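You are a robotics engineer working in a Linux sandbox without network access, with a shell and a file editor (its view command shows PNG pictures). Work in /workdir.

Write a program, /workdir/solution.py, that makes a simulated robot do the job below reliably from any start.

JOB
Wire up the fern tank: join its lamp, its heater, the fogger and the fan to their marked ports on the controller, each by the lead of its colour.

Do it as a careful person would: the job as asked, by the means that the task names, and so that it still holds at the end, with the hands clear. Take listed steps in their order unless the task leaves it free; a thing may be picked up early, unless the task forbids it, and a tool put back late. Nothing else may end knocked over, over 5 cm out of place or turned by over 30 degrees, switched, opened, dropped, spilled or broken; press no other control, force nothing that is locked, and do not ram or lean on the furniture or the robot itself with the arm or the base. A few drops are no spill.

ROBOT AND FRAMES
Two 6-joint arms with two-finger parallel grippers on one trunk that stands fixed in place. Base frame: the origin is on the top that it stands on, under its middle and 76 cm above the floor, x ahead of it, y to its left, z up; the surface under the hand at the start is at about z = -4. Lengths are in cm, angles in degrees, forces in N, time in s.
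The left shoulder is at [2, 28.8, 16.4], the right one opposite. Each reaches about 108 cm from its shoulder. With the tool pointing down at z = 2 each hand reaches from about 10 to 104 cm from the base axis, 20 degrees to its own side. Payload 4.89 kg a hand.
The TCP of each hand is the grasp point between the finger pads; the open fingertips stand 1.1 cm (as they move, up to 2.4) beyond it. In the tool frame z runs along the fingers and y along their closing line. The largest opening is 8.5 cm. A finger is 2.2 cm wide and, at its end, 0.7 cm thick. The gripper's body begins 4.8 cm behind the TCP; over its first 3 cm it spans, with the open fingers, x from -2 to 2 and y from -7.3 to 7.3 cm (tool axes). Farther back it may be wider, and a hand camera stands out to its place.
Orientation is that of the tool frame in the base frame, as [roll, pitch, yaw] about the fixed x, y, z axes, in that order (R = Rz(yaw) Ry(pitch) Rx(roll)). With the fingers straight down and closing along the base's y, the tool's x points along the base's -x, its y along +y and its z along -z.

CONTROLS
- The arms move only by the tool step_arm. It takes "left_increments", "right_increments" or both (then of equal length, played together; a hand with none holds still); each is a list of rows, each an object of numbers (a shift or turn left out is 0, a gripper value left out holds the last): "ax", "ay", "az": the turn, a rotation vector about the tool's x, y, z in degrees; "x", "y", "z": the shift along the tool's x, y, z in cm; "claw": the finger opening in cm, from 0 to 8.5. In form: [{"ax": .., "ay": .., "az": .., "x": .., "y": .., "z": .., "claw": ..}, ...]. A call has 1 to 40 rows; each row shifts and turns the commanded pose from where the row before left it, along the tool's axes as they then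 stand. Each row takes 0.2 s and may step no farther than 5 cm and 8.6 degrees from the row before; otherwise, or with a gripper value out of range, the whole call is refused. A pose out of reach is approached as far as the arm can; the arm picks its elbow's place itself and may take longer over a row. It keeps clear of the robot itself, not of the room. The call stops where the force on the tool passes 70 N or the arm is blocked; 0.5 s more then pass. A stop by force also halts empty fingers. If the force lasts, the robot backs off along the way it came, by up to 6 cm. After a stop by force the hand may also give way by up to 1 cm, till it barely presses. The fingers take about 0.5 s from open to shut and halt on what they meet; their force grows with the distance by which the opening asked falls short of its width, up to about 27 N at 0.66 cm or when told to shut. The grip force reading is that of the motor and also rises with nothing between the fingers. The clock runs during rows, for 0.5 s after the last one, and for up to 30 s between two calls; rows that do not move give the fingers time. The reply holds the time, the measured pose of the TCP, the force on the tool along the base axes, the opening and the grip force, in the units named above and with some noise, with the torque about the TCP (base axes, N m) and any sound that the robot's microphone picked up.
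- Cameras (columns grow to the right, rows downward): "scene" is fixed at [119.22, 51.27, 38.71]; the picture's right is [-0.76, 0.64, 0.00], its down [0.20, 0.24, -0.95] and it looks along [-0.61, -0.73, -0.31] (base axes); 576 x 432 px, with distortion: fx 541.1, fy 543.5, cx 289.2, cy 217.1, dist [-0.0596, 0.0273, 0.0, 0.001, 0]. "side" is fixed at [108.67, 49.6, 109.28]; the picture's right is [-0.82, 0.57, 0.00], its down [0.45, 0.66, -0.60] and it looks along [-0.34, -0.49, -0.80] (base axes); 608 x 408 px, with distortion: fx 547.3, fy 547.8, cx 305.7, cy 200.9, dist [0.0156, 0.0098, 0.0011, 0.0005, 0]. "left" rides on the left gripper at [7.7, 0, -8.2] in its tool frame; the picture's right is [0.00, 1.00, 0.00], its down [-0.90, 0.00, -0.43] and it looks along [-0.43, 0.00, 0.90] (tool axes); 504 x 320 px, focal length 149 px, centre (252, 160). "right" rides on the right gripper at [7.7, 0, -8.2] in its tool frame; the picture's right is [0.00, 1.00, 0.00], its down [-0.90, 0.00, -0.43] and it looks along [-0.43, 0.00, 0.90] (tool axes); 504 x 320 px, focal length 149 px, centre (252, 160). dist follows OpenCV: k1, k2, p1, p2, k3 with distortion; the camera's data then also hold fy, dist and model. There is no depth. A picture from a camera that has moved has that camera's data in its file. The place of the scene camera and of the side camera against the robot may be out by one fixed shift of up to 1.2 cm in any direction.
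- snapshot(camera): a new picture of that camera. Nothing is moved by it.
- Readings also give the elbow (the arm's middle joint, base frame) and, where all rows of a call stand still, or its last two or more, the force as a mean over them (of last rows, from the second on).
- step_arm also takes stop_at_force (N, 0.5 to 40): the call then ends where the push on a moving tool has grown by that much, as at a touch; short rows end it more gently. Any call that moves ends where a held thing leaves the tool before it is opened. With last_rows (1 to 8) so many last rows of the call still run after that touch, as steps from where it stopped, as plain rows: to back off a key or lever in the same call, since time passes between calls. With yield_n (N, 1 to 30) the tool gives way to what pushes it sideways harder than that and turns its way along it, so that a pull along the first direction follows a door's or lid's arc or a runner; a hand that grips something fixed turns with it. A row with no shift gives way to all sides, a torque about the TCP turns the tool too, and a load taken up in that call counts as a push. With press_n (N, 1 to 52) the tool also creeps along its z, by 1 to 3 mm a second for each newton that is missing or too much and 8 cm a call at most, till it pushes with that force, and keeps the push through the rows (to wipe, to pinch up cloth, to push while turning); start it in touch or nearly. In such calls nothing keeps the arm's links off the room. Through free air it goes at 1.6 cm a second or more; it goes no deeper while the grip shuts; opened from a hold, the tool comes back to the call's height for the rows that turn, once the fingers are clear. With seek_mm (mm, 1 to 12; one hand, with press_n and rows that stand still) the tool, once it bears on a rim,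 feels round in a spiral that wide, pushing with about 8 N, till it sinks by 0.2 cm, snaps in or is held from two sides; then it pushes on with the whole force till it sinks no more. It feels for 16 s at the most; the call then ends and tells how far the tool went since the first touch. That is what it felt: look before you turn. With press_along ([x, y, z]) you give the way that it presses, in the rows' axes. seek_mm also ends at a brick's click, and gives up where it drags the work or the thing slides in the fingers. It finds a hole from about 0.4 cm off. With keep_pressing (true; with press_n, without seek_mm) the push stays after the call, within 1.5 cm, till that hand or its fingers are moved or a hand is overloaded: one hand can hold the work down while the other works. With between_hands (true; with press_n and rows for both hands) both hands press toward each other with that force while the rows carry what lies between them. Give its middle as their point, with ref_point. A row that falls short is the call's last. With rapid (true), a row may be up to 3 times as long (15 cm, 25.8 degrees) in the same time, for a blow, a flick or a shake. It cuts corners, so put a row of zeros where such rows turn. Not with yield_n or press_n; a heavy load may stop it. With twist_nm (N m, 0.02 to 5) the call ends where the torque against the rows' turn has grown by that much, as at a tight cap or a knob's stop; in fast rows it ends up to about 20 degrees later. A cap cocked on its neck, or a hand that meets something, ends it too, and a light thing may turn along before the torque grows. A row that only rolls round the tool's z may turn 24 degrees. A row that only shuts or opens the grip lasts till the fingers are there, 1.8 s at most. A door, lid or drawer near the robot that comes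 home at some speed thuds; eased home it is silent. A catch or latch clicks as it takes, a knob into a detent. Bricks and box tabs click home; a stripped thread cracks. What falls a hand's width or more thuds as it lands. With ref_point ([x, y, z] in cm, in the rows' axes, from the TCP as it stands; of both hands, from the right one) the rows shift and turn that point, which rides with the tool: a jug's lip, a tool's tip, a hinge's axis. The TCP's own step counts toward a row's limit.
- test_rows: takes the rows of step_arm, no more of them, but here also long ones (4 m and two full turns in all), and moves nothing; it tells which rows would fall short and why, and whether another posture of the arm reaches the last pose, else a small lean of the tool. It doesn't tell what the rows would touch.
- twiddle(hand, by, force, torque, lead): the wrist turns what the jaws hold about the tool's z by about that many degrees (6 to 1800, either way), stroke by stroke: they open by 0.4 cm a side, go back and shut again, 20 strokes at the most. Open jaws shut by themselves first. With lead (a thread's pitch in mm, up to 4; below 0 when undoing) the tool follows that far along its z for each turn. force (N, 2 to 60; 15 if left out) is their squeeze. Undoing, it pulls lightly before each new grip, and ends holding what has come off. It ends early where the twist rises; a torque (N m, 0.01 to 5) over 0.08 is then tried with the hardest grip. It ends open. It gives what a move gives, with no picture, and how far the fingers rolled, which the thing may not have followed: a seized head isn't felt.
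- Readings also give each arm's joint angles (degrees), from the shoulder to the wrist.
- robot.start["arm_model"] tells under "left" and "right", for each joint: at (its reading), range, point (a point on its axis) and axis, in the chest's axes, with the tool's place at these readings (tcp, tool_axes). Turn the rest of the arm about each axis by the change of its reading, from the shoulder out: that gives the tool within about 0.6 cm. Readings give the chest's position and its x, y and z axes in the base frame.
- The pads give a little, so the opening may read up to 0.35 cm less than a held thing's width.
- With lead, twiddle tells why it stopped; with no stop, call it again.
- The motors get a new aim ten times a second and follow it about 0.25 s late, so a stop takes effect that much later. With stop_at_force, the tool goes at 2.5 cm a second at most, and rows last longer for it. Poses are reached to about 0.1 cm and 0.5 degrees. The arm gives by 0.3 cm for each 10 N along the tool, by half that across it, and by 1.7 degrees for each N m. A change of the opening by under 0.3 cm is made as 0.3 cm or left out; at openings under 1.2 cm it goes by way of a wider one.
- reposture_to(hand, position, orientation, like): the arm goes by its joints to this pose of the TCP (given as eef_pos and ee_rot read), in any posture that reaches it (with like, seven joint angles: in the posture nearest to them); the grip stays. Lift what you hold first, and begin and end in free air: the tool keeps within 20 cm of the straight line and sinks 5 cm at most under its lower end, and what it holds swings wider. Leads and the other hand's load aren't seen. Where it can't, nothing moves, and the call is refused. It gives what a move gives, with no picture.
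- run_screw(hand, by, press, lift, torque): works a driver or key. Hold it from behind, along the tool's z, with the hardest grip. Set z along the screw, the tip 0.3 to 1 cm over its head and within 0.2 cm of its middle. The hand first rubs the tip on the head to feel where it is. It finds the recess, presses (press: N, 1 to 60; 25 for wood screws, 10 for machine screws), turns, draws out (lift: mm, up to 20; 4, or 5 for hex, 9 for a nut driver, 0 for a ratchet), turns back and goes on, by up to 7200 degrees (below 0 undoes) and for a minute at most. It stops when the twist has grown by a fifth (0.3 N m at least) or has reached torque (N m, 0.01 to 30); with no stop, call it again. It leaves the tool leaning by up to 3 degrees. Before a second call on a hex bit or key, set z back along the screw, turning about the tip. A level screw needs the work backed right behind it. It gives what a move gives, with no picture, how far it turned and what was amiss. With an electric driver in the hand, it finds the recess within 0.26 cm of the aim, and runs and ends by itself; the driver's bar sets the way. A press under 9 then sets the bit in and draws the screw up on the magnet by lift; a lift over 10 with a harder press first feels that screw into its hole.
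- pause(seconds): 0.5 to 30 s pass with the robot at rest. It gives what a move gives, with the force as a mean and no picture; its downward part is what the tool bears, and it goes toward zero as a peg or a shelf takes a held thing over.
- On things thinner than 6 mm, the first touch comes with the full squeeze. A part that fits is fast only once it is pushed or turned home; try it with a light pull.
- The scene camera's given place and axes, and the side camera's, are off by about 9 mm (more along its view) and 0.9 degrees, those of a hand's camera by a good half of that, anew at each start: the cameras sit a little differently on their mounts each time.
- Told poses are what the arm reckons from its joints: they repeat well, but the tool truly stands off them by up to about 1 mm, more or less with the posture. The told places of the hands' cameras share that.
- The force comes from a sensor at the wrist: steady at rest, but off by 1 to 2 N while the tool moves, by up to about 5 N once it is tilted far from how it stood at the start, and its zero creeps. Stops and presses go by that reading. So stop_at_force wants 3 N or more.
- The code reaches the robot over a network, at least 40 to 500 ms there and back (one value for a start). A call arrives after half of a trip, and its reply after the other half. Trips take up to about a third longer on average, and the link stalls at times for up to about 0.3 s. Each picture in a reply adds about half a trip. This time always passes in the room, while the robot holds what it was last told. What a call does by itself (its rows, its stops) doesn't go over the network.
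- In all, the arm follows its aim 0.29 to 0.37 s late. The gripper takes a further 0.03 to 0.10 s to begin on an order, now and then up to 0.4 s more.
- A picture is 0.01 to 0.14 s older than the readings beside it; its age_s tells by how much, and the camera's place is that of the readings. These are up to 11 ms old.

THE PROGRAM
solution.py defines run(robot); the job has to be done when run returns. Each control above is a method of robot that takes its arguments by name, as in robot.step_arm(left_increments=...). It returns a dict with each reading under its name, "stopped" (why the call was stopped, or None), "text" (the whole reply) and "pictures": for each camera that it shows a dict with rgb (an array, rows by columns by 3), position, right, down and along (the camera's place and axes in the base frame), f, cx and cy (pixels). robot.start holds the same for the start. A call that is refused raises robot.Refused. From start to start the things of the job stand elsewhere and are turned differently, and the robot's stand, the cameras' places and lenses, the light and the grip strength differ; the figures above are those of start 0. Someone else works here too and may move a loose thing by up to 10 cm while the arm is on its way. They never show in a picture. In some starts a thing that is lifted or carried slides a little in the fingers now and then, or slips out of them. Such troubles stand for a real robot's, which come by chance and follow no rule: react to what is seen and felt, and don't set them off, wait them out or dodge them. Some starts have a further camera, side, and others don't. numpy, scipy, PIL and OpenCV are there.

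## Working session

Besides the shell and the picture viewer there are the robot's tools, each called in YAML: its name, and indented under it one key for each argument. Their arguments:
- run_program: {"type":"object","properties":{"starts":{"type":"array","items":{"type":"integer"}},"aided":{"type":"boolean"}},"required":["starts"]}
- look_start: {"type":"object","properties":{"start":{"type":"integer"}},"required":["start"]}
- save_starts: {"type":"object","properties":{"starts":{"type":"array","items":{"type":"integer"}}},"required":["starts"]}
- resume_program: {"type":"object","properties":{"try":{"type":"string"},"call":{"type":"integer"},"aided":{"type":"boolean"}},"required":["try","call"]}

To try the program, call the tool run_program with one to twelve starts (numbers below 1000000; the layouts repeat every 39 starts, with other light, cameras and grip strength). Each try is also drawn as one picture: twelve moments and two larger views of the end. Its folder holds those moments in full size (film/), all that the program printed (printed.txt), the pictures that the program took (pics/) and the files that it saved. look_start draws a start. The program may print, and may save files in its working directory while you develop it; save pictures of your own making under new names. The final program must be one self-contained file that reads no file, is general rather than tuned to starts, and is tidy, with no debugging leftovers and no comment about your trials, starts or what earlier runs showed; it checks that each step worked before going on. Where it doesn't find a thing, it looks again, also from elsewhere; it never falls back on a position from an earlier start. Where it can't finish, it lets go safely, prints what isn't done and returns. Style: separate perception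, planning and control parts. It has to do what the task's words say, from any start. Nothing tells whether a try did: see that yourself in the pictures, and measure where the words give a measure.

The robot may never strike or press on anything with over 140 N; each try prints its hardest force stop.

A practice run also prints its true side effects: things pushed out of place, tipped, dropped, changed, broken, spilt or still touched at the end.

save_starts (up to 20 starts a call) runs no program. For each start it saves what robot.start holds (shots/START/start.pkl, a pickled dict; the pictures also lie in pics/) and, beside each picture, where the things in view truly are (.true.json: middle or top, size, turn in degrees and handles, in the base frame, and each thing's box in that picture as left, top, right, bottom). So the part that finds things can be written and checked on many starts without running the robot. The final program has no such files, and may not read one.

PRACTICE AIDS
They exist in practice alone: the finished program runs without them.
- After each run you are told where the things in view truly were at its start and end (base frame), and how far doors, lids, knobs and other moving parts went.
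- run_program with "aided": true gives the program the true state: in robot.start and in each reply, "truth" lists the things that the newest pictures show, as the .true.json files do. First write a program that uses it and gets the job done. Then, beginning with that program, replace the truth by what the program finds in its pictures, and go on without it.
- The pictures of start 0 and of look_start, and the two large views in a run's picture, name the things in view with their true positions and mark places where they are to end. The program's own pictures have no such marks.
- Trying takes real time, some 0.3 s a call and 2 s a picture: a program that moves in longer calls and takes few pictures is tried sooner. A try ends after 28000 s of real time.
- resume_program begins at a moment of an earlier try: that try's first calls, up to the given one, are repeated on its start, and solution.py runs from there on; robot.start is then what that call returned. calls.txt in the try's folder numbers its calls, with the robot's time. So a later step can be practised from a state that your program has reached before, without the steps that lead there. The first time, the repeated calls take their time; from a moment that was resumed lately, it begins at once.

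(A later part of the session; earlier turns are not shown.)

run_program:
  starts: [1000,1003,1006,1009,1012,1015,1018,1021,1024,1027,1030,1033]

```text
start 1000: the program ran to its end; ended at 431 s after 238 calls; force stops 0; side effects: none; picture: runs/056_start1000/film.png
truly, at the start (base frame, cm): blue lead middle [67.9, -16.9, -2.7]; blue barrel plug middle [93.9, -18.6, -2.3], turned 75.0 degrees; blue barrel plug middle [41.9, -15.3, -2.3], turned -82.0 degrees; yellow lead middle [72.1, -13.7, -2.7]; yellow barrel plug middle [98.1, -15.4, -2.3], turned 79.0 degrees; yellow barrel plug middle [46.1, -12.1, -2.3], turned -81.0 degrees; green lead middle [68.3, -10.1, -2.7]; green barrel plug middle [94.3, -11.8, -2.3], turned 83.0 degrees; green barrel plug middle [42.3, -8.5, -2.3], turned -83.0 degrees; red lead middle [72.5, -7.0, -2.7]; red barrel plug middle [98.5, -8.6, -2.3], turned 82.0 degrees; red barrel plug middle [46.5, -5.4, -2.3], turned -77.0 degrees; fogger middle [49.5, -24.9, 6.0], turned 175.0 degrees; airing fan middle [36.9, -24.2, 3.9], turned 176.0 degrees; climate set board middle [69.8, -18.2, -1.2], turned 176.0 degrees; controller middle [77.3, -26.7, 0.5], turned 176.0 degrees
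truly, at the end (base frame, cm): blue lead middle [65.6, -7.8, -1.6]; blue barrel plug middle [80.0, -20.5, 0.4], turned 176.0 degrees; blue barrel plug middle [50.0, -18.6, 0.0], turned 176.0 degrees; yellow lead middle [91.7, -8.9, 3.0]; yellow barrel plug middle [94.7, -21.4, 13.4], turned -5.0 degrees; yellow barrel plug middle [84.4, -20.8, 0.4], turned 175.0 degrees; green lead middle [55.4, -8.1, -1.7]; green barrel plug middle [71.0, -20.0, 0.4], turned -170.0 degrees; green barrel plug middle [37.3, -17.8, 0.0], turned -89.0 degrees; red lead middle [84.3, -7.9, -1.8]; red barrel plug middle [94.7, -21.4, -0.4], turned -4.0 degrees; red barrel plug middle [75.5, -20.2, 0.4], turned 107.0 degrees; fern tank middle [99.7, -28.1, 6.5], turned 176.0 degrees; dial middle [125.0, -41.0, 16.8], turned to 0.0 degrees (shut 0.0, open 355.0); kitchen timer middle [125.0, -41.0, 13.7], turned -180.0 degrees; yellow t-shirt middle [92.9, -46.0, -0.8], its own corners (two of the hem, then the upper outer ends) [[92.5, -38.1, -3.9], [93.3, -45.3, -3.9], [83.1, -50.9, -3.9], [100.6, -40.5, -3.9]], the middle of its top edge [90.7, -54.4, -3.5], 20% lying open
truly, parts that move: dial turns from 0 (shut) to 355 (open) degrees: 0 at the start, 0 to 0 on the way, 0 at the end
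All four leads are plugged in at both ends.

start 1003: the program ran to its end; ended at 561 s after 263 calls; force stops 0; side effects: none; picture: runs/056_start1003/film.png
truly, at the start (base frame, cm): blue lead middle [62.3, -16.6, -2.7]; blue barrel plug middle [88.3, -17.9, -2.3], turned 78.0 degrees; blue barrel plug middle [36.2, -15.4, -2.3], turned -81.0 degrees; yellow lead middle [66.5, -13.4, -2.7]; yellow barrel plug middle [92.5, -14.7, -2.3], turned 81.0 degrees; yellow barrel plug middle [40.4, -12.2, -2.3], turned -81.0 degrees; green lead middle [62.6, -9.8, -2.7]; green barrel plug middle [88.7, -11.1, -2.3], turned 85.0 degrees; green barrel plug middle [36.6, -8.6, -2.3], turned -84.0 degrees; red lead middle [66.8, -6.6, -2.7]; red barrel plug middle [92.8, -7.9, -2.3], turned 83.0 degrees; red barrel plug middle [40.7, -5.4, -2.3], turned -78.0 degrees; fogger middle [43.9, -25.0, 6.0], turned 177.0 degrees; airing fan middle [31.4, -24.4, 3.9], turned 177.0 degrees; climate set board middle [64.2, -17.9, -1.2], turned 177.0 degrees; controller middle [71.8, -26.3, 0.5], turned 177.0 degrees
truly, at the end (base frame, cm): blue lead middle [59.7, -7.6, -1.6]; blue barrel plug middle [74.4, -20.0, 0.4], turned 177.0 degrees; blue barrel plug middle [44.2, -18.6, 0.0], turned 177.0 degrees; yellow lead middle [86.3, -8.4, 2.9]; yellow barrel plug middle [89.2, -20.7, 13.4], turned -6.0 degrees; yellow barrel plug middle [78.9, -20.2, 0.4], turned 128.0 degrees; green lead middle [49.7, -8.0, -1.7]; green barrel plug middle [65.4, -19.6, 0.4], turned -91.0 degrees; green barrel plug middle [31.7, -18.0, 0.0], turned -168.0 degrees; red lead middle [78.8, -7.3, -1.8]; red barrel plug middle [89.1, -20.7, -0.4], turned -7.0 degrees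; red barrel plug middle [69.9, -19.8, 0.4], turned 60.0 degrees; dial middle [120.0, -41.0, 16.8], turned to 0.0 degrees (shut 0.0, open 355.0); fern tank middle [94.3, -27.4, 6.5], turned 177.0 degrees; kitchen timer middle [120.0, -41.0, 13.7], turned -180.0 degrees; yellow t-shirt middle [87.9, -46.0, -0.8], its own corners (two of the hem, then the upper outer ends) [[87.5, -38.1, -3.9], [88.3, -45.3, -3.9], [78.1, -50.9, -3.9], [95.6, -40.5, -3.9]], the middle of its top edge [85.7, -54.4, -3.5], 20% lying open
truly, parts that move: dial turns from 0 (shut) to 355 (open) degrees: 0 at the start, 0 to 0 on the way, 0 at the end
Taking the yellow lead again: the plug needs a better grasp.
All four leads are plugged in at both ends.

start 1006: the program ran to its end; ended at 456 s after 240 calls; force stops 0; side effects: none; picture: runs/056_start1006/film.png
truly, at the start (base frame, cm): blue lead middle [65.5, -18.0, -2.7]; blue barrel plug middle [91.6, -18.0, -2.3], turned 77.0 degrees; blue barrel plug middle [39.4, -18.0, -2.3], turned -77.0 degrees; yellow lead middle [69.5, -14.5, -2.7]; yellow barrel plug middle [95.6, -14.6, -2.3], turned 79.0 degrees; yellow barrel plug middle [43.4, -14.6, -2.3], turned -77.0 degrees; green lead middle [65.5, -11.1, -2.7]; green barrel plug middle [91.6, -11.2, -2.3], turned 84.0 degrees; green barrel plug middle [39.4, -11.2, -2.3], turned -79.0 degrees; red lead middle [69.5, -7.8, -2.7]; red barrel plug middle [95.6, -7.8, -2.3], turned 84.0 degrees; red barrel plug middle [43.4, -7.8, -2.3], turned -72.0 degrees; airing fan middle [35.0, -27.2, 3.9], turned -180.0 degrees; fogger middle [47.5, -27.2, 6.0], turned -180.0 degrees; climate set board middle [67.5, -19.2, -1.2], turned -180.0 degrees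; plant guide card middle [-12.1, -23.3, 6.8], turned 82.0 degrees
truly, at the end (base frame, cm): blue lead middle [62.4, -9.1, -1.5]; blue barrel plug middle [77.7, -20.8, 0.4], turned 180.0 degrees; blue barrel plug middle [47.5, -20.8, 0.0], turned 179.0 degrees; yellow lead middle [88.9, -8.5, 3.0]; yellow barrel plug middle [92.5, -20.7, 13.4], turned -1.0 degrees; yellow barrel plug middle [82.2, -20.8, 0.4], turned 176.0 degrees; green lead middle [52.2, -10.0, -1.7]; green barrel plug middle [68.7, -20.8, 0.4], turned -25.0 degrees; green barrel plug middle [35.0, -20.8, 0.0], turned -19.0 degrees; red lead middle [81.3, -7.9, -1.8]; red barrel plug middle [92.5, -20.7, -0.4], turned -2.0 degrees; red barrel plug middle [73.2, -20.8, 0.4], turned 145.0 degrees; fern tank middle [98.0, -27.2, 6.5], turned -180.0 degrees; dial middle [125.0, -41.0, 16.8], turned to 0.0 degrees (shut 0.0, open 355.0); kitchen timer middle [125.0, -41.0, 13.7], turned -180.0 degrees; yellow t-shirt middle [93.0, -46.0, -0.8], its own corners (two of the hem, then the upper outer ends) [[92.5, -38.1, -3.9], [93.3, -45.3, -3.9], [83.1, -50.9, -3.9], [100.6, -40.5, -3.9]], the middle of its top edge [90.7, -54.3, -3.5], 20% lying open
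truly, parts that move: kitchen scale tare button slides from 0 (shut) to 2 (open) mm: -0 at the start, -0 to -0 on the way, -0 at the end; dial turns from 0 (shut) to 355 (open) degrees: 0 at the start, 0 to 0 on the way, 0 at the end
All four leads are plugged in at both ends.

start 1009: the program ran to its end; ended at 520 s after 253 calls; force stops 0; side effects: none; picture: runs/056_start1009/film.png
truly, at the start (base frame, cm): blue lead middle [65.5, -18.0, -2.7]; blue barrel plug middle [91.6, -18.0, -2.3], turned 42.0 degrees; blue barrel plug middle [39.4, -18.0, -2.3], turned -64.0 degrees; yellow lead middle [69.5, -14.5, -2.7]; yellow barrel plug middle [95.6, -14.6, -2.3], turned 61.0 degrees; yellow barrel plug middle [43.4, -14.6, -2.3], turned -57.0 degrees; green lead middle [65.5, -11.2, -2.7]; green barrel plug middle [91.6, -11.2, -2.3], turned 73.0 degrees; green barrel plug middle [39.4, -11.2, -2.3], turned -42.0 degrees; red lead middle [69.5, -7.8, -2.7]; red barrel plug middle [95.6, -7.8, -2.3], turned 80.0 degrees; red barrel plug middle [43.4, -7.8, -2.3], turned -21.0 degrees; fogger middle [47.7, -26.9, 6.0], turned 178.0 degrees; airing fan middle [35.0, -27.2, 3.9], turned -180.0 degrees; climate set board middle [67.5, -19.2, -1.2], turned -180.0 degrees; controller middle [75.5, -27.2, 0.5], turned -180.0 degrees
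truly, at the end (base frame, cm): blue lead middle [62.7, -9.0, -1.6]; blue barrel plug middle [77.8, -20.8, 0.4], turned -180.0 degrees; blue barrel plug middle [47.7, -20.8, 0.0], turned 179.0 degrees; yellow lead middle [88.8, -8.6, 3.0]; yellow barrel plug middle [92.5, -20.8, 13.4], turned -1.0 degrees; yellow barrel plug middle [82.3, -20.8, 0.4], turned 176.0 degrees; green lead middle [52.2, -10.1, -1.7]; green barrel plug middle [68.8, -20.8, 0.4], turned -145.0 degrees; green barrel plug middle [35.0, -20.8, 0.0], turned 7.0 degrees; red lead middle [81.4, -7.9, -1.8]; red barrel plug middle [92.5, -20.8, -0.4], turned -2.0 degrees; red barrel plug middle [73.3, -20.8, 0.4], turned 157.0 degrees; fern tank middle [98.0, -27.2, 6.5], turned -180.0 degrees; dial middle [125.0, -41.0, 16.8], turned to 0.0 degrees (shut 0.0, open 355.0); kitchen timer middle [125.0, -41.0, 13.7], turned -180.0 degrees; yellow t-shirt middle [92.9, -46.0, -0.8], its own corners (two of the hem, then the upper outer ends) [[92.5, -38.1, -3.9], [93.3, -45.3, -3.9], [83.1, -50.9, -3.9], [100.6, -40.5, -3.9]], the middle of its top edge [90.7, -54.4, -3.5], 20% lying open
truly, parts that move: dial turns from 0 (shut) to 355 (open) degrees: 0 at the start, 0 to 0 on the way, 0 at the end
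Taking the yellow lead again: the plug needs a better grasp.
All four leads are plugged in at both ends.

start 1012: the program ran to its end; ended at 472 s after 274 calls; force stops 0; side effects: none; picture: runs/056_start1012/film.png
truly, at the start (base frame, cm): blue lead middle [65.5, -18.0, -2.7]; blue barrel plug middle [91.6, -18.0, -2.3], turned 62.0 degrees; blue barrel plug middle [39.4, -18.0, -2.3], turned -71.0 degrees; yellow lead middle [69.5, -14.5, -2.7]; yellow barrel plug middle [95.6, -14.6, -2.3], turned 71.0 degrees; yellow barrel plug middle [43.4, -14.6, -2.3], turned -68.0 degrees; green lead middle [65.5, -11.2, -2.7]; green barrel plug middle [91.6, -11.2, -2.3], turned 78.0 degrees; green barrel plug middle [39.4, -11.2, -2.3], turned -65.0 degrees; red lead middle [69.5, -7.8, -2.7]; red barrel plug middle [95.6, -7.8, -2.3], turned 82.0 degrees; red barrel plug middle [43.4, -7.8, -2.3], turned -52.0 degrees; fogger middle [47.7, -26.8, 6.0], turned 178.0 degrees; airing fan middle [35.0, -27.2, 3.9], turned -180.0 degrees; climate set board middle [67.5, -19.2, -1.2], turned -180.0 degrees; controller middle [75.5, -27.2, 0.5], turned -180.0 degrees
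truly, at the end (base frame, cm): blue lead middle [62.7, -8.9, -1.6]; blue barrel plug middle [77.7, -20.8, 0.4], turned -180.0 degrees; blue barrel plug middle [47.9, -20.7, 0.0], turned 179.0 degrees; yellow lead middle [88.7, -8.6, 2.9]; yellow barrel plug middle [92.5, -20.8, 13.4], turned -2.0 degrees; yellow barrel plug middle [82.2, -20.8, 0.4], turned 176.0 degrees; green lead middle [52.4, -10.0, -1.7]; green barrel plug middle [68.7, -20.8, 0.4], turned -146.0 degrees; green barrel plug middle [35.0, -20.8, 0.0], turned 13.0 degrees; red lead middle [81.3, -7.9, -1.8]; red barrel plug middle [92.5, -20.8, -0.4], turned -2.0 degrees; red barrel plug middle [73.2, -20.8, 0.4], turned 69.0 degrees; fern tank middle [98.0, -27.2, 6.5], turned 180.0 degrees; dial middle [125.0, -41.0, 16.8], turned to 0.0 degrees (shut 0.0, open 355.0); kitchen timer middle [125.0, -41.0, 13.7], turned -180.0 degrees; yellow t-shirt middle [92.9, -46.0, -0.8], its own corners (two of the hem, then the upper outer ends) [[92.5, -38.1, -3.9], [93.3, -45.3, -3.9], [83.1, -50.9, -3.9], [100.6, -40.5, -3.9]], the middle of its top edge [90.7, -54.4, -3.5], 20% lying open
truly, parts that move: kitchen scale tare button slides from 0 (shut) to 2 (open) mm: -0 at the start, -0 to -0 on the way, -0 at the end; dial turns from 0 (shut) to 355 (open) degrees: 0 at the start, 0 to 0 on the way, 0 at the end
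Taking the yellow lead again: the plug needs a better grasp.
Taking the yellow lead again: the plug needs a better grasp.
All four leads are plugged in at both ends.

start 1015: the program ran to its end; ended at 548 s after 240 calls; force stops 0; side effects: none; picture: runs/056_start1015/film.png
truly, at the start (base frame, cm): blue lead middle [67.4, -18.3, -2.7]; blue barrel plug middle [93.5, -19.1, -2.3], turned 58.0 degrees; blue barrel plug middle [41.3, -17.5, -2.3], turned -71.0 degrees; yellow lead middle [71.5, -15.0, -2.7]; yellow barrel plug middle [97.6, -15.9, -2.3], turned 73.0 degrees; yellow barrel plug middle [45.4, -14.2, -2.3], turned -67.0 degrees; green lead middle [67.6, -11.5, -2.7]; green barrel plug middle [93.7, -12.3, -2.3], turned 82.0 degrees; green barrel plug middle [41.5, -10.7, -2.3], turned -61.0 degrees; red lead middle [71.7, -8.2, -2.7]; red barrel plug middle [97.8, -9.1, -2.3], turned 82.0 degrees; red barrel plug middle [45.6, -7.4, -2.3], turned -41.0 degrees; fogger middle [49.4, -26.5, 6.0], turned 175.0 degrees; airing fan middle [36.6, -26.5, 3.9], turned 178.0 degrees; climate set board middle [69.3, -19.6, -1.2], turned 178.0 degrees; controller middle [77.1, -27.8, 0.5], turned 178.0 degrees
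truly, at the end (base frame, cm): blue lead middle [64.9, -9.1, -1.6]; blue barrel plug middle [79.5, -21.5, 0.4], turned 178.0 degrees; blue barrel plug middle [49.8, -20.4, 0.0], turned 176.0 degrees; yellow lead middle [91.0, -9.6, 3.0]; yellow barrel plug middle [94.3, -21.9, 13.4], turned -3.0 degrees; yellow barrel plug middle [84.0, -21.7, 0.4], turned 177.0 degrees; green lead middle [54.1, -10.0, -1.8]; green barrel plug middle [70.5, -21.2, 0.4], turned -54.0 degrees; green barrel plug middle [36.8, -20.2, 0.0], turned 128.0 degrees; red lead middle [83.5, -8.7, -1.8]; red barrel plug middle [94.3, -21.9, -0.4], turned -3.0 degrees; red barrel plug middle [75.0, -21.4, 0.4], turned 82.0 degrees; fern tank middle [99.6, -28.5, 6.5], turned 178.0 degrees; dial middle [125.0, -41.0, 16.8], turned to 0.0 degrees (shut 0.0, open 355.0); kitchen timer middle [125.0, -41.0, 13.7], turned -180.0 degrees; yellow t-shirt middle [92.9, -46.0, -0.8], its own corners (two of the hem, then the upper outer ends) [[92.5, -38.1, -3.9], [93.3, -45.3, -3.9], [83.1, -50.9, -3.9], [100.6, -40.5, -3.9]], the middle of its top edge [90.7, -54.4, -3.5], 20% lying open
truly, parts that move: dial turns from 0 (shut) to 355 (open) degrees: 0 at the start, 0 to 0 on the way, 0 at the end
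All four leads are plugged in at both ends.

start 1018: the program ran to its end; ended at 524 s after 240 calls; force stops 0; side effects: none; picture: runs/056_start1018/film.png
truly, at the start (base frame, cm): blue lead middle [65.8, -17.6, -2.7]; blue barrel plug middle [91.9, -17.7, -2.3], turned 1.0 degrees; blue barrel plug middle [39.7, -17.4, -2.3], turned -56.0 degrees; yellow lead middle [69.9, -14.1, -2.7]; yellow barrel plug middle [95.9, -14.3, -2.3], turned 56.0 degrees; yellow barrel plug middle [43.7, -14.1, -2.3], turned -42.0 degrees; green lead middle [65.8, -10.7, -2.7]; green barrel plug middle [91.9, -10.9, -2.3], turned 78.0 degrees; green barrel plug middle [39.8, -10.6, -2.3], turned 17.0 degrees; red lead middle [69.8, -7.4, -2.7]; red barrel plug middle [95.9, -7.5, -2.3], turned 82.0 degrees; red barrel plug middle [43.8, -7.3, -2.3], turned 25.0 degrees; fogger middle [48.0, -26.1, 6.0], turned 176.0 degrees; airing fan middle [35.3, -26.6, 3.9], turned 180.0 degrees; climate set board middle [67.8, -18.8, -1.2], turned 180.0 degrees; controller middle [75.8, -26.8, 0.5], turned 180.0 degrees
truly, at the end (base frame, cm): blue lead middle [62.1, -9.2, -1.1]; blue barrel plug middle [78.0, -20.4, 0.4], turned 168.0 degrees; blue barrel plug middle [48.2, -20.2, 0.0], turned -178.0 degrees; yellow lead middle [89.4, -8.3, 2.9]; yellow barrel plug middle [92.8, -20.4, 13.4], turned -2.0 degrees; yellow barrel plug middle [82.5, -20.4, 0.4], turned 174.0 degrees; green lead middle [53.5, -9.7, -1.2]; green barrel plug middle [69.0, -20.4, 0.4], turned -23.0 degrees; green barrel plug middle [35.3, -20.3, 0.0], turned -142.0 degrees; red lead middle [81.8, -7.5, -1.8]; red barrel plug middle [92.8, -20.4, -0.4], turned -3.0 degrees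; red barrel plug middle [73.5, -20.4, 0.4], turned 22.0 degrees; fern tank middle [98.3, -26.9, 6.5], turned 180.0 degrees; dial middle [125.0, -41.0, 16.8], turned to 0.0 degrees (shut 0.0, open 355.0); kitchen timer middle [125.0, -41.0, 13.7], turned -180.0 degrees; yellow t-shirt middle [92.9, -46.0, -0.8], its own corners (two of the hem, then the upper outer ends) [[92.5, -38.1, -3.9], [93.3, -45.3, -3.9], [83.1, -50.9, -3.9], [100.6, -40.5, -3.9]], the middle of its top edge [90.7, -54.4, -3.5], 20% lying open
truly, parts that move: dial turns from 0 (shut) to 355 (open) degrees: 0 at the start, 0 to 0 on the way, 0 at the end
All four leads are plugged in at both ends.

start 1021: the program ran to its end; ended at 919 s after 495 calls; force stops 0; side effects: none; picture: runs/056_start1021/film.png
truly, at the start (base frame, cm): blue lead middle [66.9, -17.7, -2.7]; blue barrel plug middle [93.0, -17.3, -2.3], turned 81.0 degrees; blue barrel plug middle [40.8, -18.0, -2.3], turned -78.0 degrees; yellow lead middle [70.9, -14.2, -2.7]; yellow barrel plug middle [96.9, -13.9, -2.3], turned 85.0 degrees; yellow barrel plug middle [44.8, -14.6, -2.3], turned -78.0 degrees; green lead middle [66.8, -10.8, -2.7]; green barrel plug middle [92.9, -10.5, -2.3], turned 88.0 degrees; green barrel plug middle [40.7, -11.2, -2.3], turned -80.0 degrees; red lead middle [70.7, -7.4, -2.7]; red barrel plug middle [96.8, -7.1, -2.3], turned 87.0 degrees; red barrel plug middle [44.7, -7.8, -2.3], turned -75.0 degrees; airing fan middle [36.5, -27.3, 3.9], turned -179.0 degrees; fogger middle [49.0, -27.1, 6.0], turned -179.0 degrees; climate set board middle [68.9, -18.8, -1.2], turned -179.0 degrees
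truly, at the end (base frame, cm): blue lead middle [63.6, -9.0, -1.5]; blue barrel plug middle [79.2, -20.5, 0.4], turned -179.0 degrees; blue barrel plug middle [48.9, -20.9, 0.0], turned -180.0 degrees; yellow lead middle [93.5, -6.9, -2.4]; yellow barrel plug middle [98.3, -18.0, -2.3], turned 104.0 degrees; yellow barrel plug middle [83.7, -20.5, 0.4], turned 174.0 degrees; green lead middle [53.4, -10.0, -1.7]; green barrel plug middle [70.2, -20.6, 0.4], turned -49.0 degrees; green barrel plug middle [36.4, -21.0, 0.0], turned 11.0 degrees; red lead middle [83.9, -7.2, -2.2]; red barrel plug middle [93.7, -19.9, -0.4], turned -2.0 degrees; red barrel plug middle [74.7, -20.6, 0.4], turned 47.0 degrees; fern tank middle [99.4, -26.2, 6.5], turned -178.0 degrees; dial middle [125.0, -41.0, 16.8], turned to 0.0 degrees (shut 0.0, open 355.0); kitchen timer middle [125.0, -41.0, 13.7], turned -180.0 degrees; yellow t-shirt middle [93.0, -46.0, -0.8], its own corners (two of the hem, then the upper outer ends) [[92.5, -38.1, -3.9], [93.3, -45.3, -3.9], [83.1, -50.9, -3.9], [100.6, -40.5, -3.9]], the middle of its top edge [90.7, -54.3, -3.5], 20% lying open
truly, parts that move: dial turns from 0 (shut) to 355 (open) degrees: 0 at the start, 0 to 0 on the way, 0 at the end
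Taking the yellow lead again: the plug does not go into the lamp.
Taking the yellow lead again: the plug does not go into the lamp.
Taking the yellow lead again: the plug could not be taken where it lay.
Taking the yellow lead again: the plug could not be taken where it lay.
Taking the yellow lead again: the plug could not be taken where it lay.
Taking the yellow lead again: the plug could not be taken where it lay.
Taking the yellow lead again: the plug could not be taken where it lay.
Taking the yellow lead again: the plug needs a better grasp.
Taking the yellow lead again: the plug could not be taken where it lay.
Taking the yellow lead again: the plug could not be taken where it lay.
Taking the yellow lead again: the plug needs a better grasp.
Taking the yellow lead again: the plug could not be taken where it lay.
Taking the yellow lead again: the fingers missed the plug.
Taking the yellow lead again: the plug could not be taken where it lay.
Taking the yellow lead again: the plug could not be taken where it lay.
Taking the yellow lead again: the plug could not be taken where it lay.
Taking the yellow lead again: the plug could not be taken where it lay.
Taking the yellow lead again: the plug could not be taken where it lay.
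Not done: no plug in the lamp.

start 1024: the program ran to its end; ended at 475 s after 240 calls; force stops 0; side effects: none; picture: runs/056_start1024/film.png
truly, at the start (base frame, cm): blue lead middle [65.9, -16.9, -2.7]; blue barrel plug middle [92.0, -18.1, -2.3], turned 73.0 degrees; blue barrel plug middle [39.9, -15.8, -2.3], turned -79.0 degrees; yellow lead middle [70.1, -13.7, -2.7]; yellow barrel plug middle [96.1, -14.9, -2.3], turned 78.0 degrees; yellow barrel plug middle [44.0, -12.6, -2.3], turned -78.0 degrees; green lead middle [66.2, -10.1, -2.7]; green barrel plug middle [92.3, -11.3, -2.3], turned 83.0 degrees; green barrel plug middle [40.2, -9.0, -2.3], turned -80.0 degrees; red lead middle [70.4, -6.9, -2.7]; red barrel plug middle [96.4, -8.1, -2.3], turned 83.0 degrees; red barrel plug middle [44.3, -5.8, -2.3], turned -72.0 degrees; fogger middle [47.8, -25.1, 6.0], turned 176.0 degrees; airing fan middle [35.1, -24.8, 3.9], turned 177.0 degrees; climate set board middle [67.9, -18.2, -1.2], turned 177.0 degrees; controller middle [75.5, -26.6, 0.5], turned 177.0 degrees
truly, at the end (base frame, cm): blue lead middle [63.6, -7.7, -1.6]; blue barrel plug middle [78.1, -20.2, 0.4], turned 177.0 degrees; blue barrel plug middle [48.3, -18.8, 0.0], turned 176.0 degrees; yellow lead middle [89.6, -8.6, 2.9]; yellow barrel plug middle [92.8, -20.9, 13.4], turned -4.0 degrees; yellow barrel plug middle [82.6, -20.5, 0.4], turned 175.0 degrees; green lead middle [52.9, -8.4, -1.7]; green barrel plug middle [69.1, -19.9, 0.4], turned -116.0 degrees; green barrel plug middle [35.3, -18.4, 0.0], turned -177.0 degrees; red lead middle [82.2, -7.6, -1.8]; red barrel plug middle [92.8, -20.9, -0.4], turned -4.0 degrees; red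 barrel plug middle [73.6, -20.1, 0.4], turned 9.0 degrees; fern tank middle [98.0, -27.6, 6.5], turned 177.0 degrees; dial middle [125.0, -41.0, 16.8], turned to 0.0 degrees (shut 0.0, open 355.0); kitchen timer middle [125.0, -41.0, 13.7], turned -180.0 degrees; yellow t-shirt middle [92.9, -46.0, -0.8], its own corners (two of the hem, then the upper outer ends) [[92.5, -38.1, -3.9], [93.3, -45.3, -3.9], [83.1, -50.9, -3.9], [100.6, -40.5, -3.9]], the middle of its top edge [90.7, -54.4, -3.5], 20% lying open
truly, parts that move: dial turns from 0 (shut) to 355 (open) degrees: 0 at the start, 0 to 0 on the way, 0 at the end
All four leads are plugged in at both ends.

start 1027: the program ran to its end; ended at 490 s after 267 calls; force stops 0; side effects: none; picture: runs/056_start1027/film.png
truly, at the start (base frame, cm): blue lead middle [60.9, -21.4, -2.7]; blue barrel plug middle [87.0, -21.8, -2.3], turned 79.0 degrees; blue barrel plug middle [34.9, -20.9, -2.3], turned -80.0 degrees; yellow lead middle [65.0, -18.0, -2.7]; yellow barrel plug middle [91.1, -18.5, -2.3], turned 83.0 degrees; yellow barrel plug middle [38.9, -17.5, -2.3], turned -80.0 degrees; green lead middle [61.0, -14.5, -2.7]; green barrel plug middle [87.1, -15.1, -2.3], turned 87.0 degrees; green barrel plug middle [35.0, -14.1, -2.3], turned -82.0 degrees; red lead middle [65.1, -11.2, -2.7]; red barrel plug middle [91.2, -11.7, -2.3], turned 85.0 degrees; red barrel plug middle [39.1, -10.7, -2.3], turned -77.0 degrees; fogger middle [42.8, -30.2, 6.0], turned 179.0 degrees; airing fan middle [30.3, -30.0, 3.9], turned 179.0 degrees; climate set board middle [62.9, -22.6, -1.2], turned 179.0 degrees; controller middle [70.8, -30.7, 0.5], turned 179.0 degrees
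truly, at the end (base frame, cm): blue lead middle [58.1, -12.4, -1.6]; blue barrel plug middle [73.1, -24.4, 0.4], turned 179.0 degrees; blue barrel plug middle [42.9, -23.8, 0.0], turned 179.0 degrees; yellow lead middle [84.7, -11.9, 3.8]; yellow barrel plug middle [87.9, -24.6, 13.4], turned -4.0 degrees; yellow barrel plug middle [77.6, -24.5, 0.4], turned 179.0 degrees; green lead middle [48.0, -13.1, -1.7]; green barrel plug middle [64.1, -24.2, 0.4], turned -11.0 degrees; green barrel plug middle [30.4, -23.6, 0.0], turned 178.0 degrees; red lead middle [76.7, -11.6, -1.8]; red barrel plug middle [87.9, -24.6, -0.4], turned -139.0 degrees; red barrel plug middle [68.6, -24.3, 0.4], turned 14.0 degrees; fern tank middle [93.3, -31.2, 6.5], turned 179.0 degrees; dial middle [120.0, -46.0, 16.8], turned to 0.0 degrees (shut 0.0, open 355.0); kitchen timer middle [120.0, -46.0, 13.7], turned -180.0 degrees; yellow t-shirt middle [87.9, -51.0, -0.8], its own corners (two of the hem, then the upper outer ends) [[87.5, -43.1, -3.9], [88.3, -50.3, -3.9], [78.1, -55.9, -3.9], [95.6, -45.5, -3.9]], the middle of its top edge [85.7, -59.4, -3.5], 20% lying open
truly, parts that move: kitchen scale tare button slides from 0 (shut) to 2 (open) mm: -0 at the start, -0 to -0 on the way, -0 at the end; dial turns from 0 (shut) to 355 (open) degrees: 0 at the start, 0 to 0 on the way, 0 at the end
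Taking the yellow lead again: the plug needs a better grasp.
All four leads are plugged in at both ends.

start 1030: the program ran to its end; ended at 445 s after 236 calls; force stops 0; side effects: none; picture: runs/056_start1030/film.png
truly, at the start (base frame, cm): blue lead middle [67.1, -18.2, -2.7]; blue barrel plug middle [93.2, -18.4, -2.3], turned 62.0 degrees; blue barrel plug middle [41.0, -17.9, -2.3], turned -70.0 degrees; yellow lead middle [71.2, -14.7, -2.7]; yellow barrel plug middle [97.2, -15.0, -2.3], turned 75.0 degrees; yellow barrel plug middle [45.1, -14.5, -2.3], turned -66.0 degrees; green lead middle [67.2, -11.3, -2.7]; green barrel plug middle [93.3, -11.6, -2.3], turned 84.0 degrees; green barrel plug middle [41.1, -11.1, -2.3], turned -60.0 degrees; red lead middle [71.2, -8.0, -2.7]; red barrel plug middle [97.3, -8.2, -2.3], turned 83.0 degrees; red barrel plug middle [45.1, -7.7, -2.3], turned -42.0 degrees; fogger middle [49.3, -26.8, 6.0], turned 177.0 degrees; airing fan middle [36.5, -27.1, 3.9], turned 179.0 degrees; climate set board middle [69.1, -19.4, -1.2], turned 179.0 degrees; controller middle [77.0, -27.4, 0.5], turned 179.0 degrees
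truly, at the end (base frame, cm): blue lead middle [64.6, -8.9, -1.6]; blue barrel plug middle [79.4, -21.1, 0.4], turned 180.0 degrees; blue barrel plug middle [49.6, -20.4, 0.0], turned 179.0 degrees; yellow lead middle [90.3, -8.9, 2.9]; yellow barrel plug middle [94.1, -21.2, 13.4], turned -2.0 degrees; yellow barrel plug middle [83.9, -21.1, 0.4], turned 179.0 degrees; green lead middle [53.7, -10.1, -1.7]; green barrel plug middle [70.4, -21.0, 0.4], turned -15.0 degrees; green barrel plug middle [36.6, -20.7, 0.0], turned -154.0 degrees; red lead middle [83.1, -8.2, -1.8]; red barrel plug middle [94.1, -21.2, -0.4], turned -2.0 degrees; red barrel plug middle [74.9, -21.1, 0.4], turned 18.0 degrees; fern tank middle [99.6, -27.7, 6.5], turned 179.0 degrees; dial middle [125.0, -41.0, 16.8], turned to 0.0 degrees (shut 0.0, open 355.0); kitchen timer middle [125.0, -41.0, 13.7], turned -180.0 degrees; yellow t-shirt middle [92.9, -46.0, -0.8], its own corners (two of the hem, then the upper outer ends) [[92.5, -38.1, -3.9], [93.3, -45.3, -3.9], [83.1, -50.9, -3.9], [100.6, -40.5, -3.9]], the middle of its top edge [90.7, -54.4, -3.5], 20% lying open
truly, parts that move: dial turns from 0 (shut) to 355 (open) degrees: 0 at the start, 0 to 0 on the way, 0 at the end
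All four leads are plugged in at both ends.

start 1033: the program ran to its end; ended at 512 s after 265 calls; force stops 0; side effects: none; picture: runs/056_start1033/film.png
truly, at the start (base frame, cm): blue lead middle [63.4, -16.8, -2.7]; blue barrel plug middle [89.5, -17.5, -2.3], turned 79.0 degrees; blue barrel plug middle [37.3, -16.1, -2.3], turned -80.0 degrees; yellow lead middle [67.5, -13.5, -2.7]; yellow barrel plug middle [93.6, -14.2, -2.3], turned 82.0 degrees; yellow barrel plug middle [41.4, -12.8, -2.3], turned -80.0 degrees; green lead middle [63.6, -10.0, -2.7]; green barrel plug middle [89.7, -10.7, -2.3], turned 86.0 degrees; green barrel plug middle [37.5, -9.3, -2.3], turned -83.0 degrees; red lead middle [67.7, -6.7, -2.7]; red barrel plug middle [93.7, -7.4, -2.3], turned 85.0 degrees; red barrel plug middle [41.6, -6.0, -2.3], turned -77.0 degrees; airing fan middle [32.7, -25.2, 3.9], turned 178.0 degrees; fogger middle [45.1, -25.5, 6.0], turned 178.0 degrees; climate set board middle [65.4, -18.1, -1.2], turned 178.0 degrees; controller middle [73.1, -26.3, 0.5], turned 178.0 degrees
truly, at the end (base frame, cm): blue lead middle [60.5, -7.8, -1.5]; blue barrel plug middle [75.6, -19.9, 0.4], turned 179.0 degrees; blue barrel plug middle [45.3, -19.1, 0.0], turned 178.0 degrees; yellow lead middle [87.2, -7.5, 3.8]; yellow barrel plug middle [90.3, -20.3, 13.4], turned -4.0 degrees; yellow barrel plug middle [80.1, -20.1, 0.4], turned 178.0 degrees; green lead middle [50.2, -8.5, -1.7]; green barrel plug middle [66.6, -19.7, 0.4], turned 163.0 degrees; green barrel plug middle [32.8, -18.8, 0.0], turned -172.0 degrees; red lead middle [79.2, -7.2, -1.8]; red barrel plug middle [90.3, -20.3, -0.4], turned -4.0 degrees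; red barrel plug middle [71.1, -19.9, 0.4], turned 136.0 degrees; fern tank middle [95.6, -26.9, 6.5], turned 178.0 degrees; dial middle [120.0, -41.0, 16.8], turned to 0.0 degrees (shut 0.0, open 355.0); kitchen timer middle [120.0, -41.0, 13.7], turned -180.0 degrees; yellow t-shirt middle [87.9, -46.0, -0.8], its own corners (two of the hem, then the upper outer ends) [[87.5, -38.1, -3.9], [88.3, -45.3, -3.9], [78.1, -50.9, -3.9], [95.6, -40.5, -3.9]], the middle of its top edge [85.7, -54.4, -3.5], 20% lying open
truly, parts that move: kitchen scale tare button slides from 0 (shut) to 2 (open) mm: -0 at the start, -0 to -0 on the way, -0 at the end; dial turns from 0 (shut) to 355 (open) degrees: 0 at the start, 0 to 0 on the way, 0 at the end
Taking the yellow lead again: the plug needs a better grasp.
All four leads are plugged in at both ends.
```

```bash
cd /workdir; ls runs/056_start1021 runs/056_start1021/pics | head -40; sed -n 55,125p runs/056_start1021/calls.txt | cut -c1-260
```

```text
runs/056_start1021:
calls.txt
film
film.png
pics
printed.txt
solution.py

runs/056_start1021/pics:
000_left.json
000_left.png
000_right.json
000_right.png
000_scene.json
000_scene.png
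000_side.json
000_side.png
003_left.json
003_left.png
006_left.json
006_left.png
008_left.json
008_left.png
011_left.json
011_left.png
013_left.json
013_left.png
016_left.json
016_left.png
018_left.json
018_left.png
020_left.json
020_left.png
023_left.json
023_left.png
044_right.json
044_right.png
046_right.json
046_right.png
048_right.json
55 102.4 s step_arm
56 102.5 s snapshot
57 104.6 s step_arm
58 104.7 s snapshot
59 107.2 s step_arm
60 110.3 s step_arm
61 113.0 s step_arm
62 115.8 s step_arm
63 118.6 s step_arm
64 121.3 s step_arm
65 124.1 s step_arm
66 125.1 s step_arm
67 126.1 s step_arm
68 128.7 s step_arm
69 130.2 s step_arm
70 134.4 s step_arm
71 135.5 s step_arm
72 137.5 s step_arm
73 139.4 s step_arm
74 139.5 s snapshot
75 141.6 s step_arm
76 141.7 s snapshot
77 146.4 s step_arm
78 148.0 s step_arm
79 148.1 s snapshot
80 150.2 s step_arm
81 150.3 s snapshot
82 152.1 s step_arm
83 152.2 s snapshot
84 156.8 s step_arm
85 157.9 s step_arm
86 159.7 s step_arm
87 162.1 s step_arm
88 166.1 s step_arm
89 166.2 s snapshot
90 168.2 s step_arm
91 168.3 s snapshot
92 171.1 s step_arm
93 174.2 s step_arm
94 176.6 s step_arm
95 178.9 s step_arm
96 181.3 s step_arm
97 183.8 s step_arm
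98 186.2 s step_arm
99 188.7 s step_arm
100 191.1 s step_arm
101 193.5 s step_arm
102 195.9 s step_arm
103 198.1 s step_arm
104 199.0 s step_arm
105 202.4 s step_arm
106 204.2 s step_arm
107 207.1 s step_arm
108 207.2 s snapshot
109 209.1 s step_arm
110 209.2 s snapshot
111 212.7 s step_arm
112 214.9 s step_arm
113 216.1 s step_arm
114 218.1 s step_arm
115 221.2 s step_arm
116 221.5 s snapshot
117 223.6 s step_arm
118 223.7 s snapshot
119 227.4 s step_arm
120 228.4 s step_arm
121 228.5 s snapshot
122 233.0 s step_arm
123 234.2 s step_arm
124 236.0 s step_arm
125 238.4 s step_arm
```

View /workdir/runs/056_start1021/film.png

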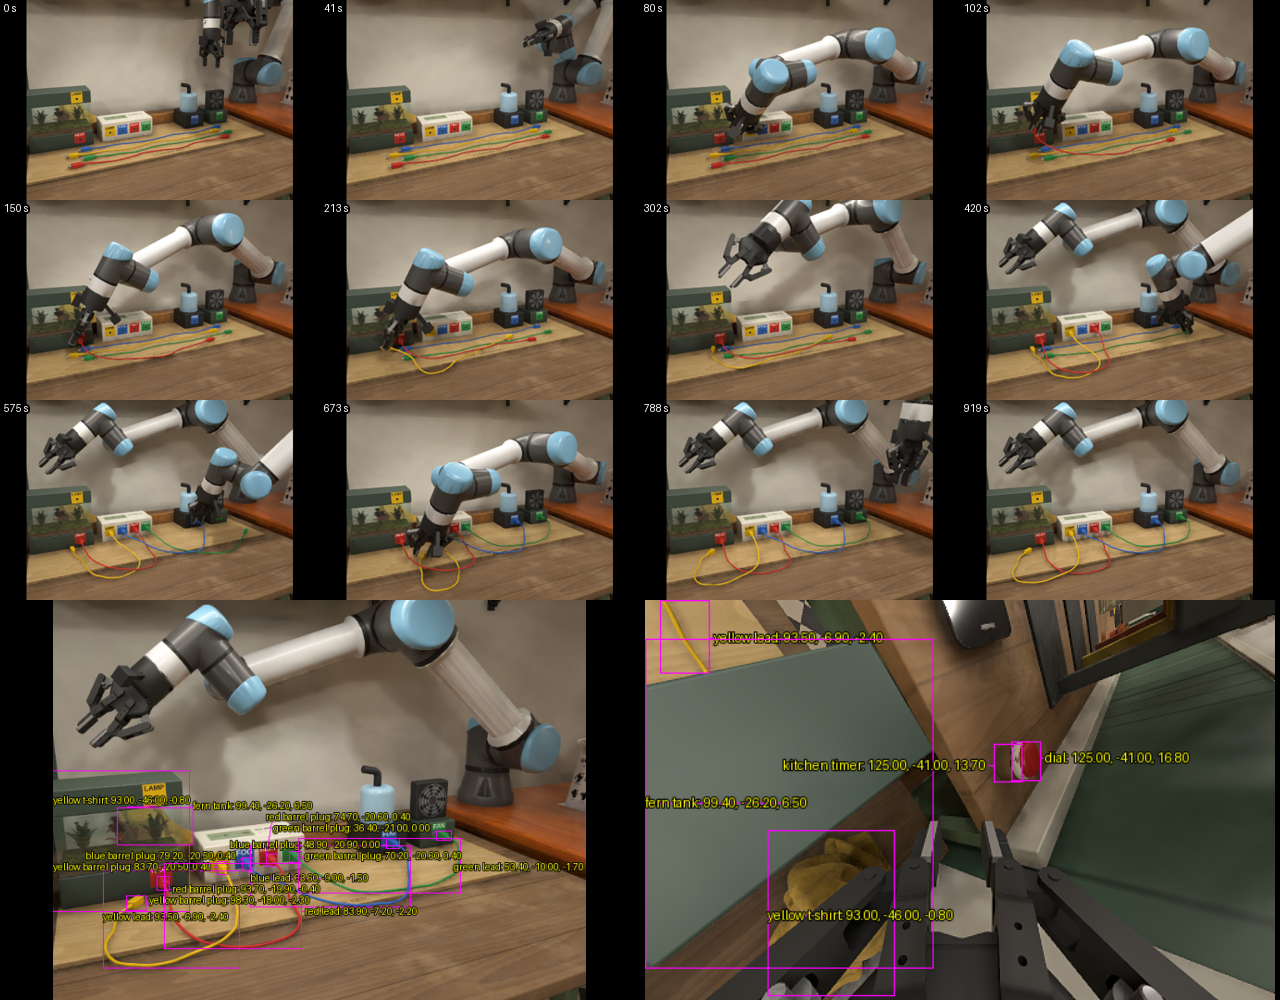

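```bash
cd /workdir; dev/mk; cat dev/pushes.py | head -40; cat dev/c.py | head -30
```

```text
import sys,glob,pickle,numpy as np
for d in sorted(glob.glob('/workdir/runs/'+sys.argv[1]+'*')):
    L,S=pickle.load(open(d+'/log.pkl','rb'));out=[]
    for i,(n,k,o,tag) in enumerate(L,1):
        if n=='step_arm' and tag=='insert' and k.get('stop_at_force')==18:
            h='left' if 'left_increments' in k else 'right'
            out.append(f"{h[0]}{o[h+'_contact_force'][1]:.0f}/{o[h+'_contact_force'][2]:.0f}{'s' if 'snap' in str(o.get('heard')) else '-'}{(o['stopped'] or '')[15:17].strip()}/{len(k[h+'_increments'])}")
    print(d[-12:],' '.join(out))
"""python dev/c.py run cols scale call... : montage of the snapshots of these calls (lo:hi allowed)"""
import sys,glob,pickle
from PIL import Image,ImageDraw
import numpy as np
d=sorted(glob.glob('/workdir/runs/'+sys.argv[1]+'*'))[0];cols=int(sys.argv[2]);k=float(sys.argv[3]);L,S=pickle.load(open(d+'/log.pkl','rb'));I=[]
for a in sys.argv[4:]:
    if a[0]=='f':
        f=glob.glob(d+'/film/%02d_*'%int(a[1:]))[0];I.append((Image.open(f).convert('RGB'),f.split('/')[-1]));continue
    lo,hi=map(int,(a+':'+a).split(':')[:2])
    for i in range(lo,min(hi,len(L))+1):
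        n,kw,o,tag=L[i-1]
        if n=='snapshot': I.append((Image.fromarray(np.asarray(o['pictures'][kw['camera']]['rgb'])[...,:3].astype('u1')),f'{i} {tag}'))
I=[(i.resize((int(i.width*k),int(i.height*k)),Image.BICUBIC),t) for i,t in I]
w=max(i.width for i,_ in I);h=max(i.height for i,_ in I);M=Image.new('RGB',(w*min(cols,len(I)),h*((len(I)+cols-1)//cols)))
for n,(i,t) in enumerate(I):
    ImageDraw.Draw(i).text((3,3),t,fill='white',stroke_width=1,stroke_fill='black');M.paste(i,((n%cols)*w,(n//cols)*h))
M.save('/workdir/dev/z.png')
```

run_program:
  starts: [1021]
  aided: true

```text
start 1021: the program ran to its end; ended at 523 s after 276 calls; force stops 0; side effects: none; picture: runs/057_start1021/film.png
truly, at the start (base frame, cm): blue lead middle [66.9, -17.7, -2.7]; blue barrel plug middle [93.0, -17.3, -2.3], turned 81.0 degrees; blue barrel plug middle [40.8, -18.0, -2.3], turned -78.0 degrees; yellow lead middle [70.9, -14.2, -2.7]; yellow barrel plug middle [96.9, -13.9, -2.3], turned 85.0 degrees; yellow barrel plug middle [44.8, -14.6, -2.3], turned -78.0 degrees; green lead middle [66.8, -10.8, -2.7]; green barrel plug middle [92.9, -10.5, -2.3], turned 88.0 degrees; green barrel plug middle [40.7, -11.2, -2.3], turned -80.0 degrees; red lead middle [70.7, -7.4, -2.7]; red barrel plug middle [96.8, -7.1, -2.3], turned 87.0 degrees; red barrel plug middle [44.7, -7.8, -2.3], turned -75.0 degrees; airing fan middle [36.5, -27.3, 3.9], turned -179.0 degrees; fogger middle [49.0, -27.1, 6.0], turned -179.0 degrees; climate set board middle [68.9, -18.8, -1.2], turned -179.0 degrees
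truly, at the end (base frame, cm): blue lead middle [63.7, -8.9, -1.5]; blue barrel plug middle [79.2, -20.5, 0.4], turned -179.0 degrees; blue barrel plug middle [48.9, -20.8, 0.0], turned -179.0 degrees; yellow lead middle [90.3, -7.9, 3.0]; yellow barrel plug middle [93.9, -19.8, 13.4], turned -2.0 degrees; yellow barrel plug middle [83.7, -20.4, 0.4], turned 173.0 degrees; green lead middle [53.5, -10.0, -1.7]; green barrel plug middle [70.2, -20.6, 0.4], turned 161.0 degrees; green barrel plug middle [36.4, -21.0, 0.0], turned 140.0 degrees; red lead middle [82.4, -7.3, -1.9]; red barrel plug middle [93.9, -19.8, -0.4], turned 0.0 degrees; red barrel plug middle [74.7, -20.5, 0.4], turned 76.0 degrees; fern tank middle [99.5, -26.2, 6.5], turned -179.0 degrees; dial middle [125.0, -41.0, 16.8], turned to 0.0 degrees (shut 0.0, open 355.0); kitchen timer middle [125.0, -41.0, 13.7], turned -180.0 degrees; yellow t-shirt middle [93.0, -46.0, -0.8], its own corners (two of the hem, then the upper outer ends) [[92.5, -38.1, -3.9], [93.3, -45.3, -3.9], [83.1, -50.9, -3.9], [100.6, -40.5, -3.9]], the middle of its top edge [90.7, -54.3, -3.5], 20% lying open
truly, parts that move: dial turns from 0 (shut) to 355 (open) degrees: 0 at the start, 0 to 0 on the way, 0 at the end
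 ! #60 insert  row 12  
 ! #89 insert  row 12  
 ! #91 insert  row 11  
 ! #93 insert  row 9 ( 
 ! #95 insert  row 8 ( 
Taking the yellow lead again: the plug needs a better grasp.
All four leads are plugged in at both ends.
end 522.6 s 276 calls; filled 8
```

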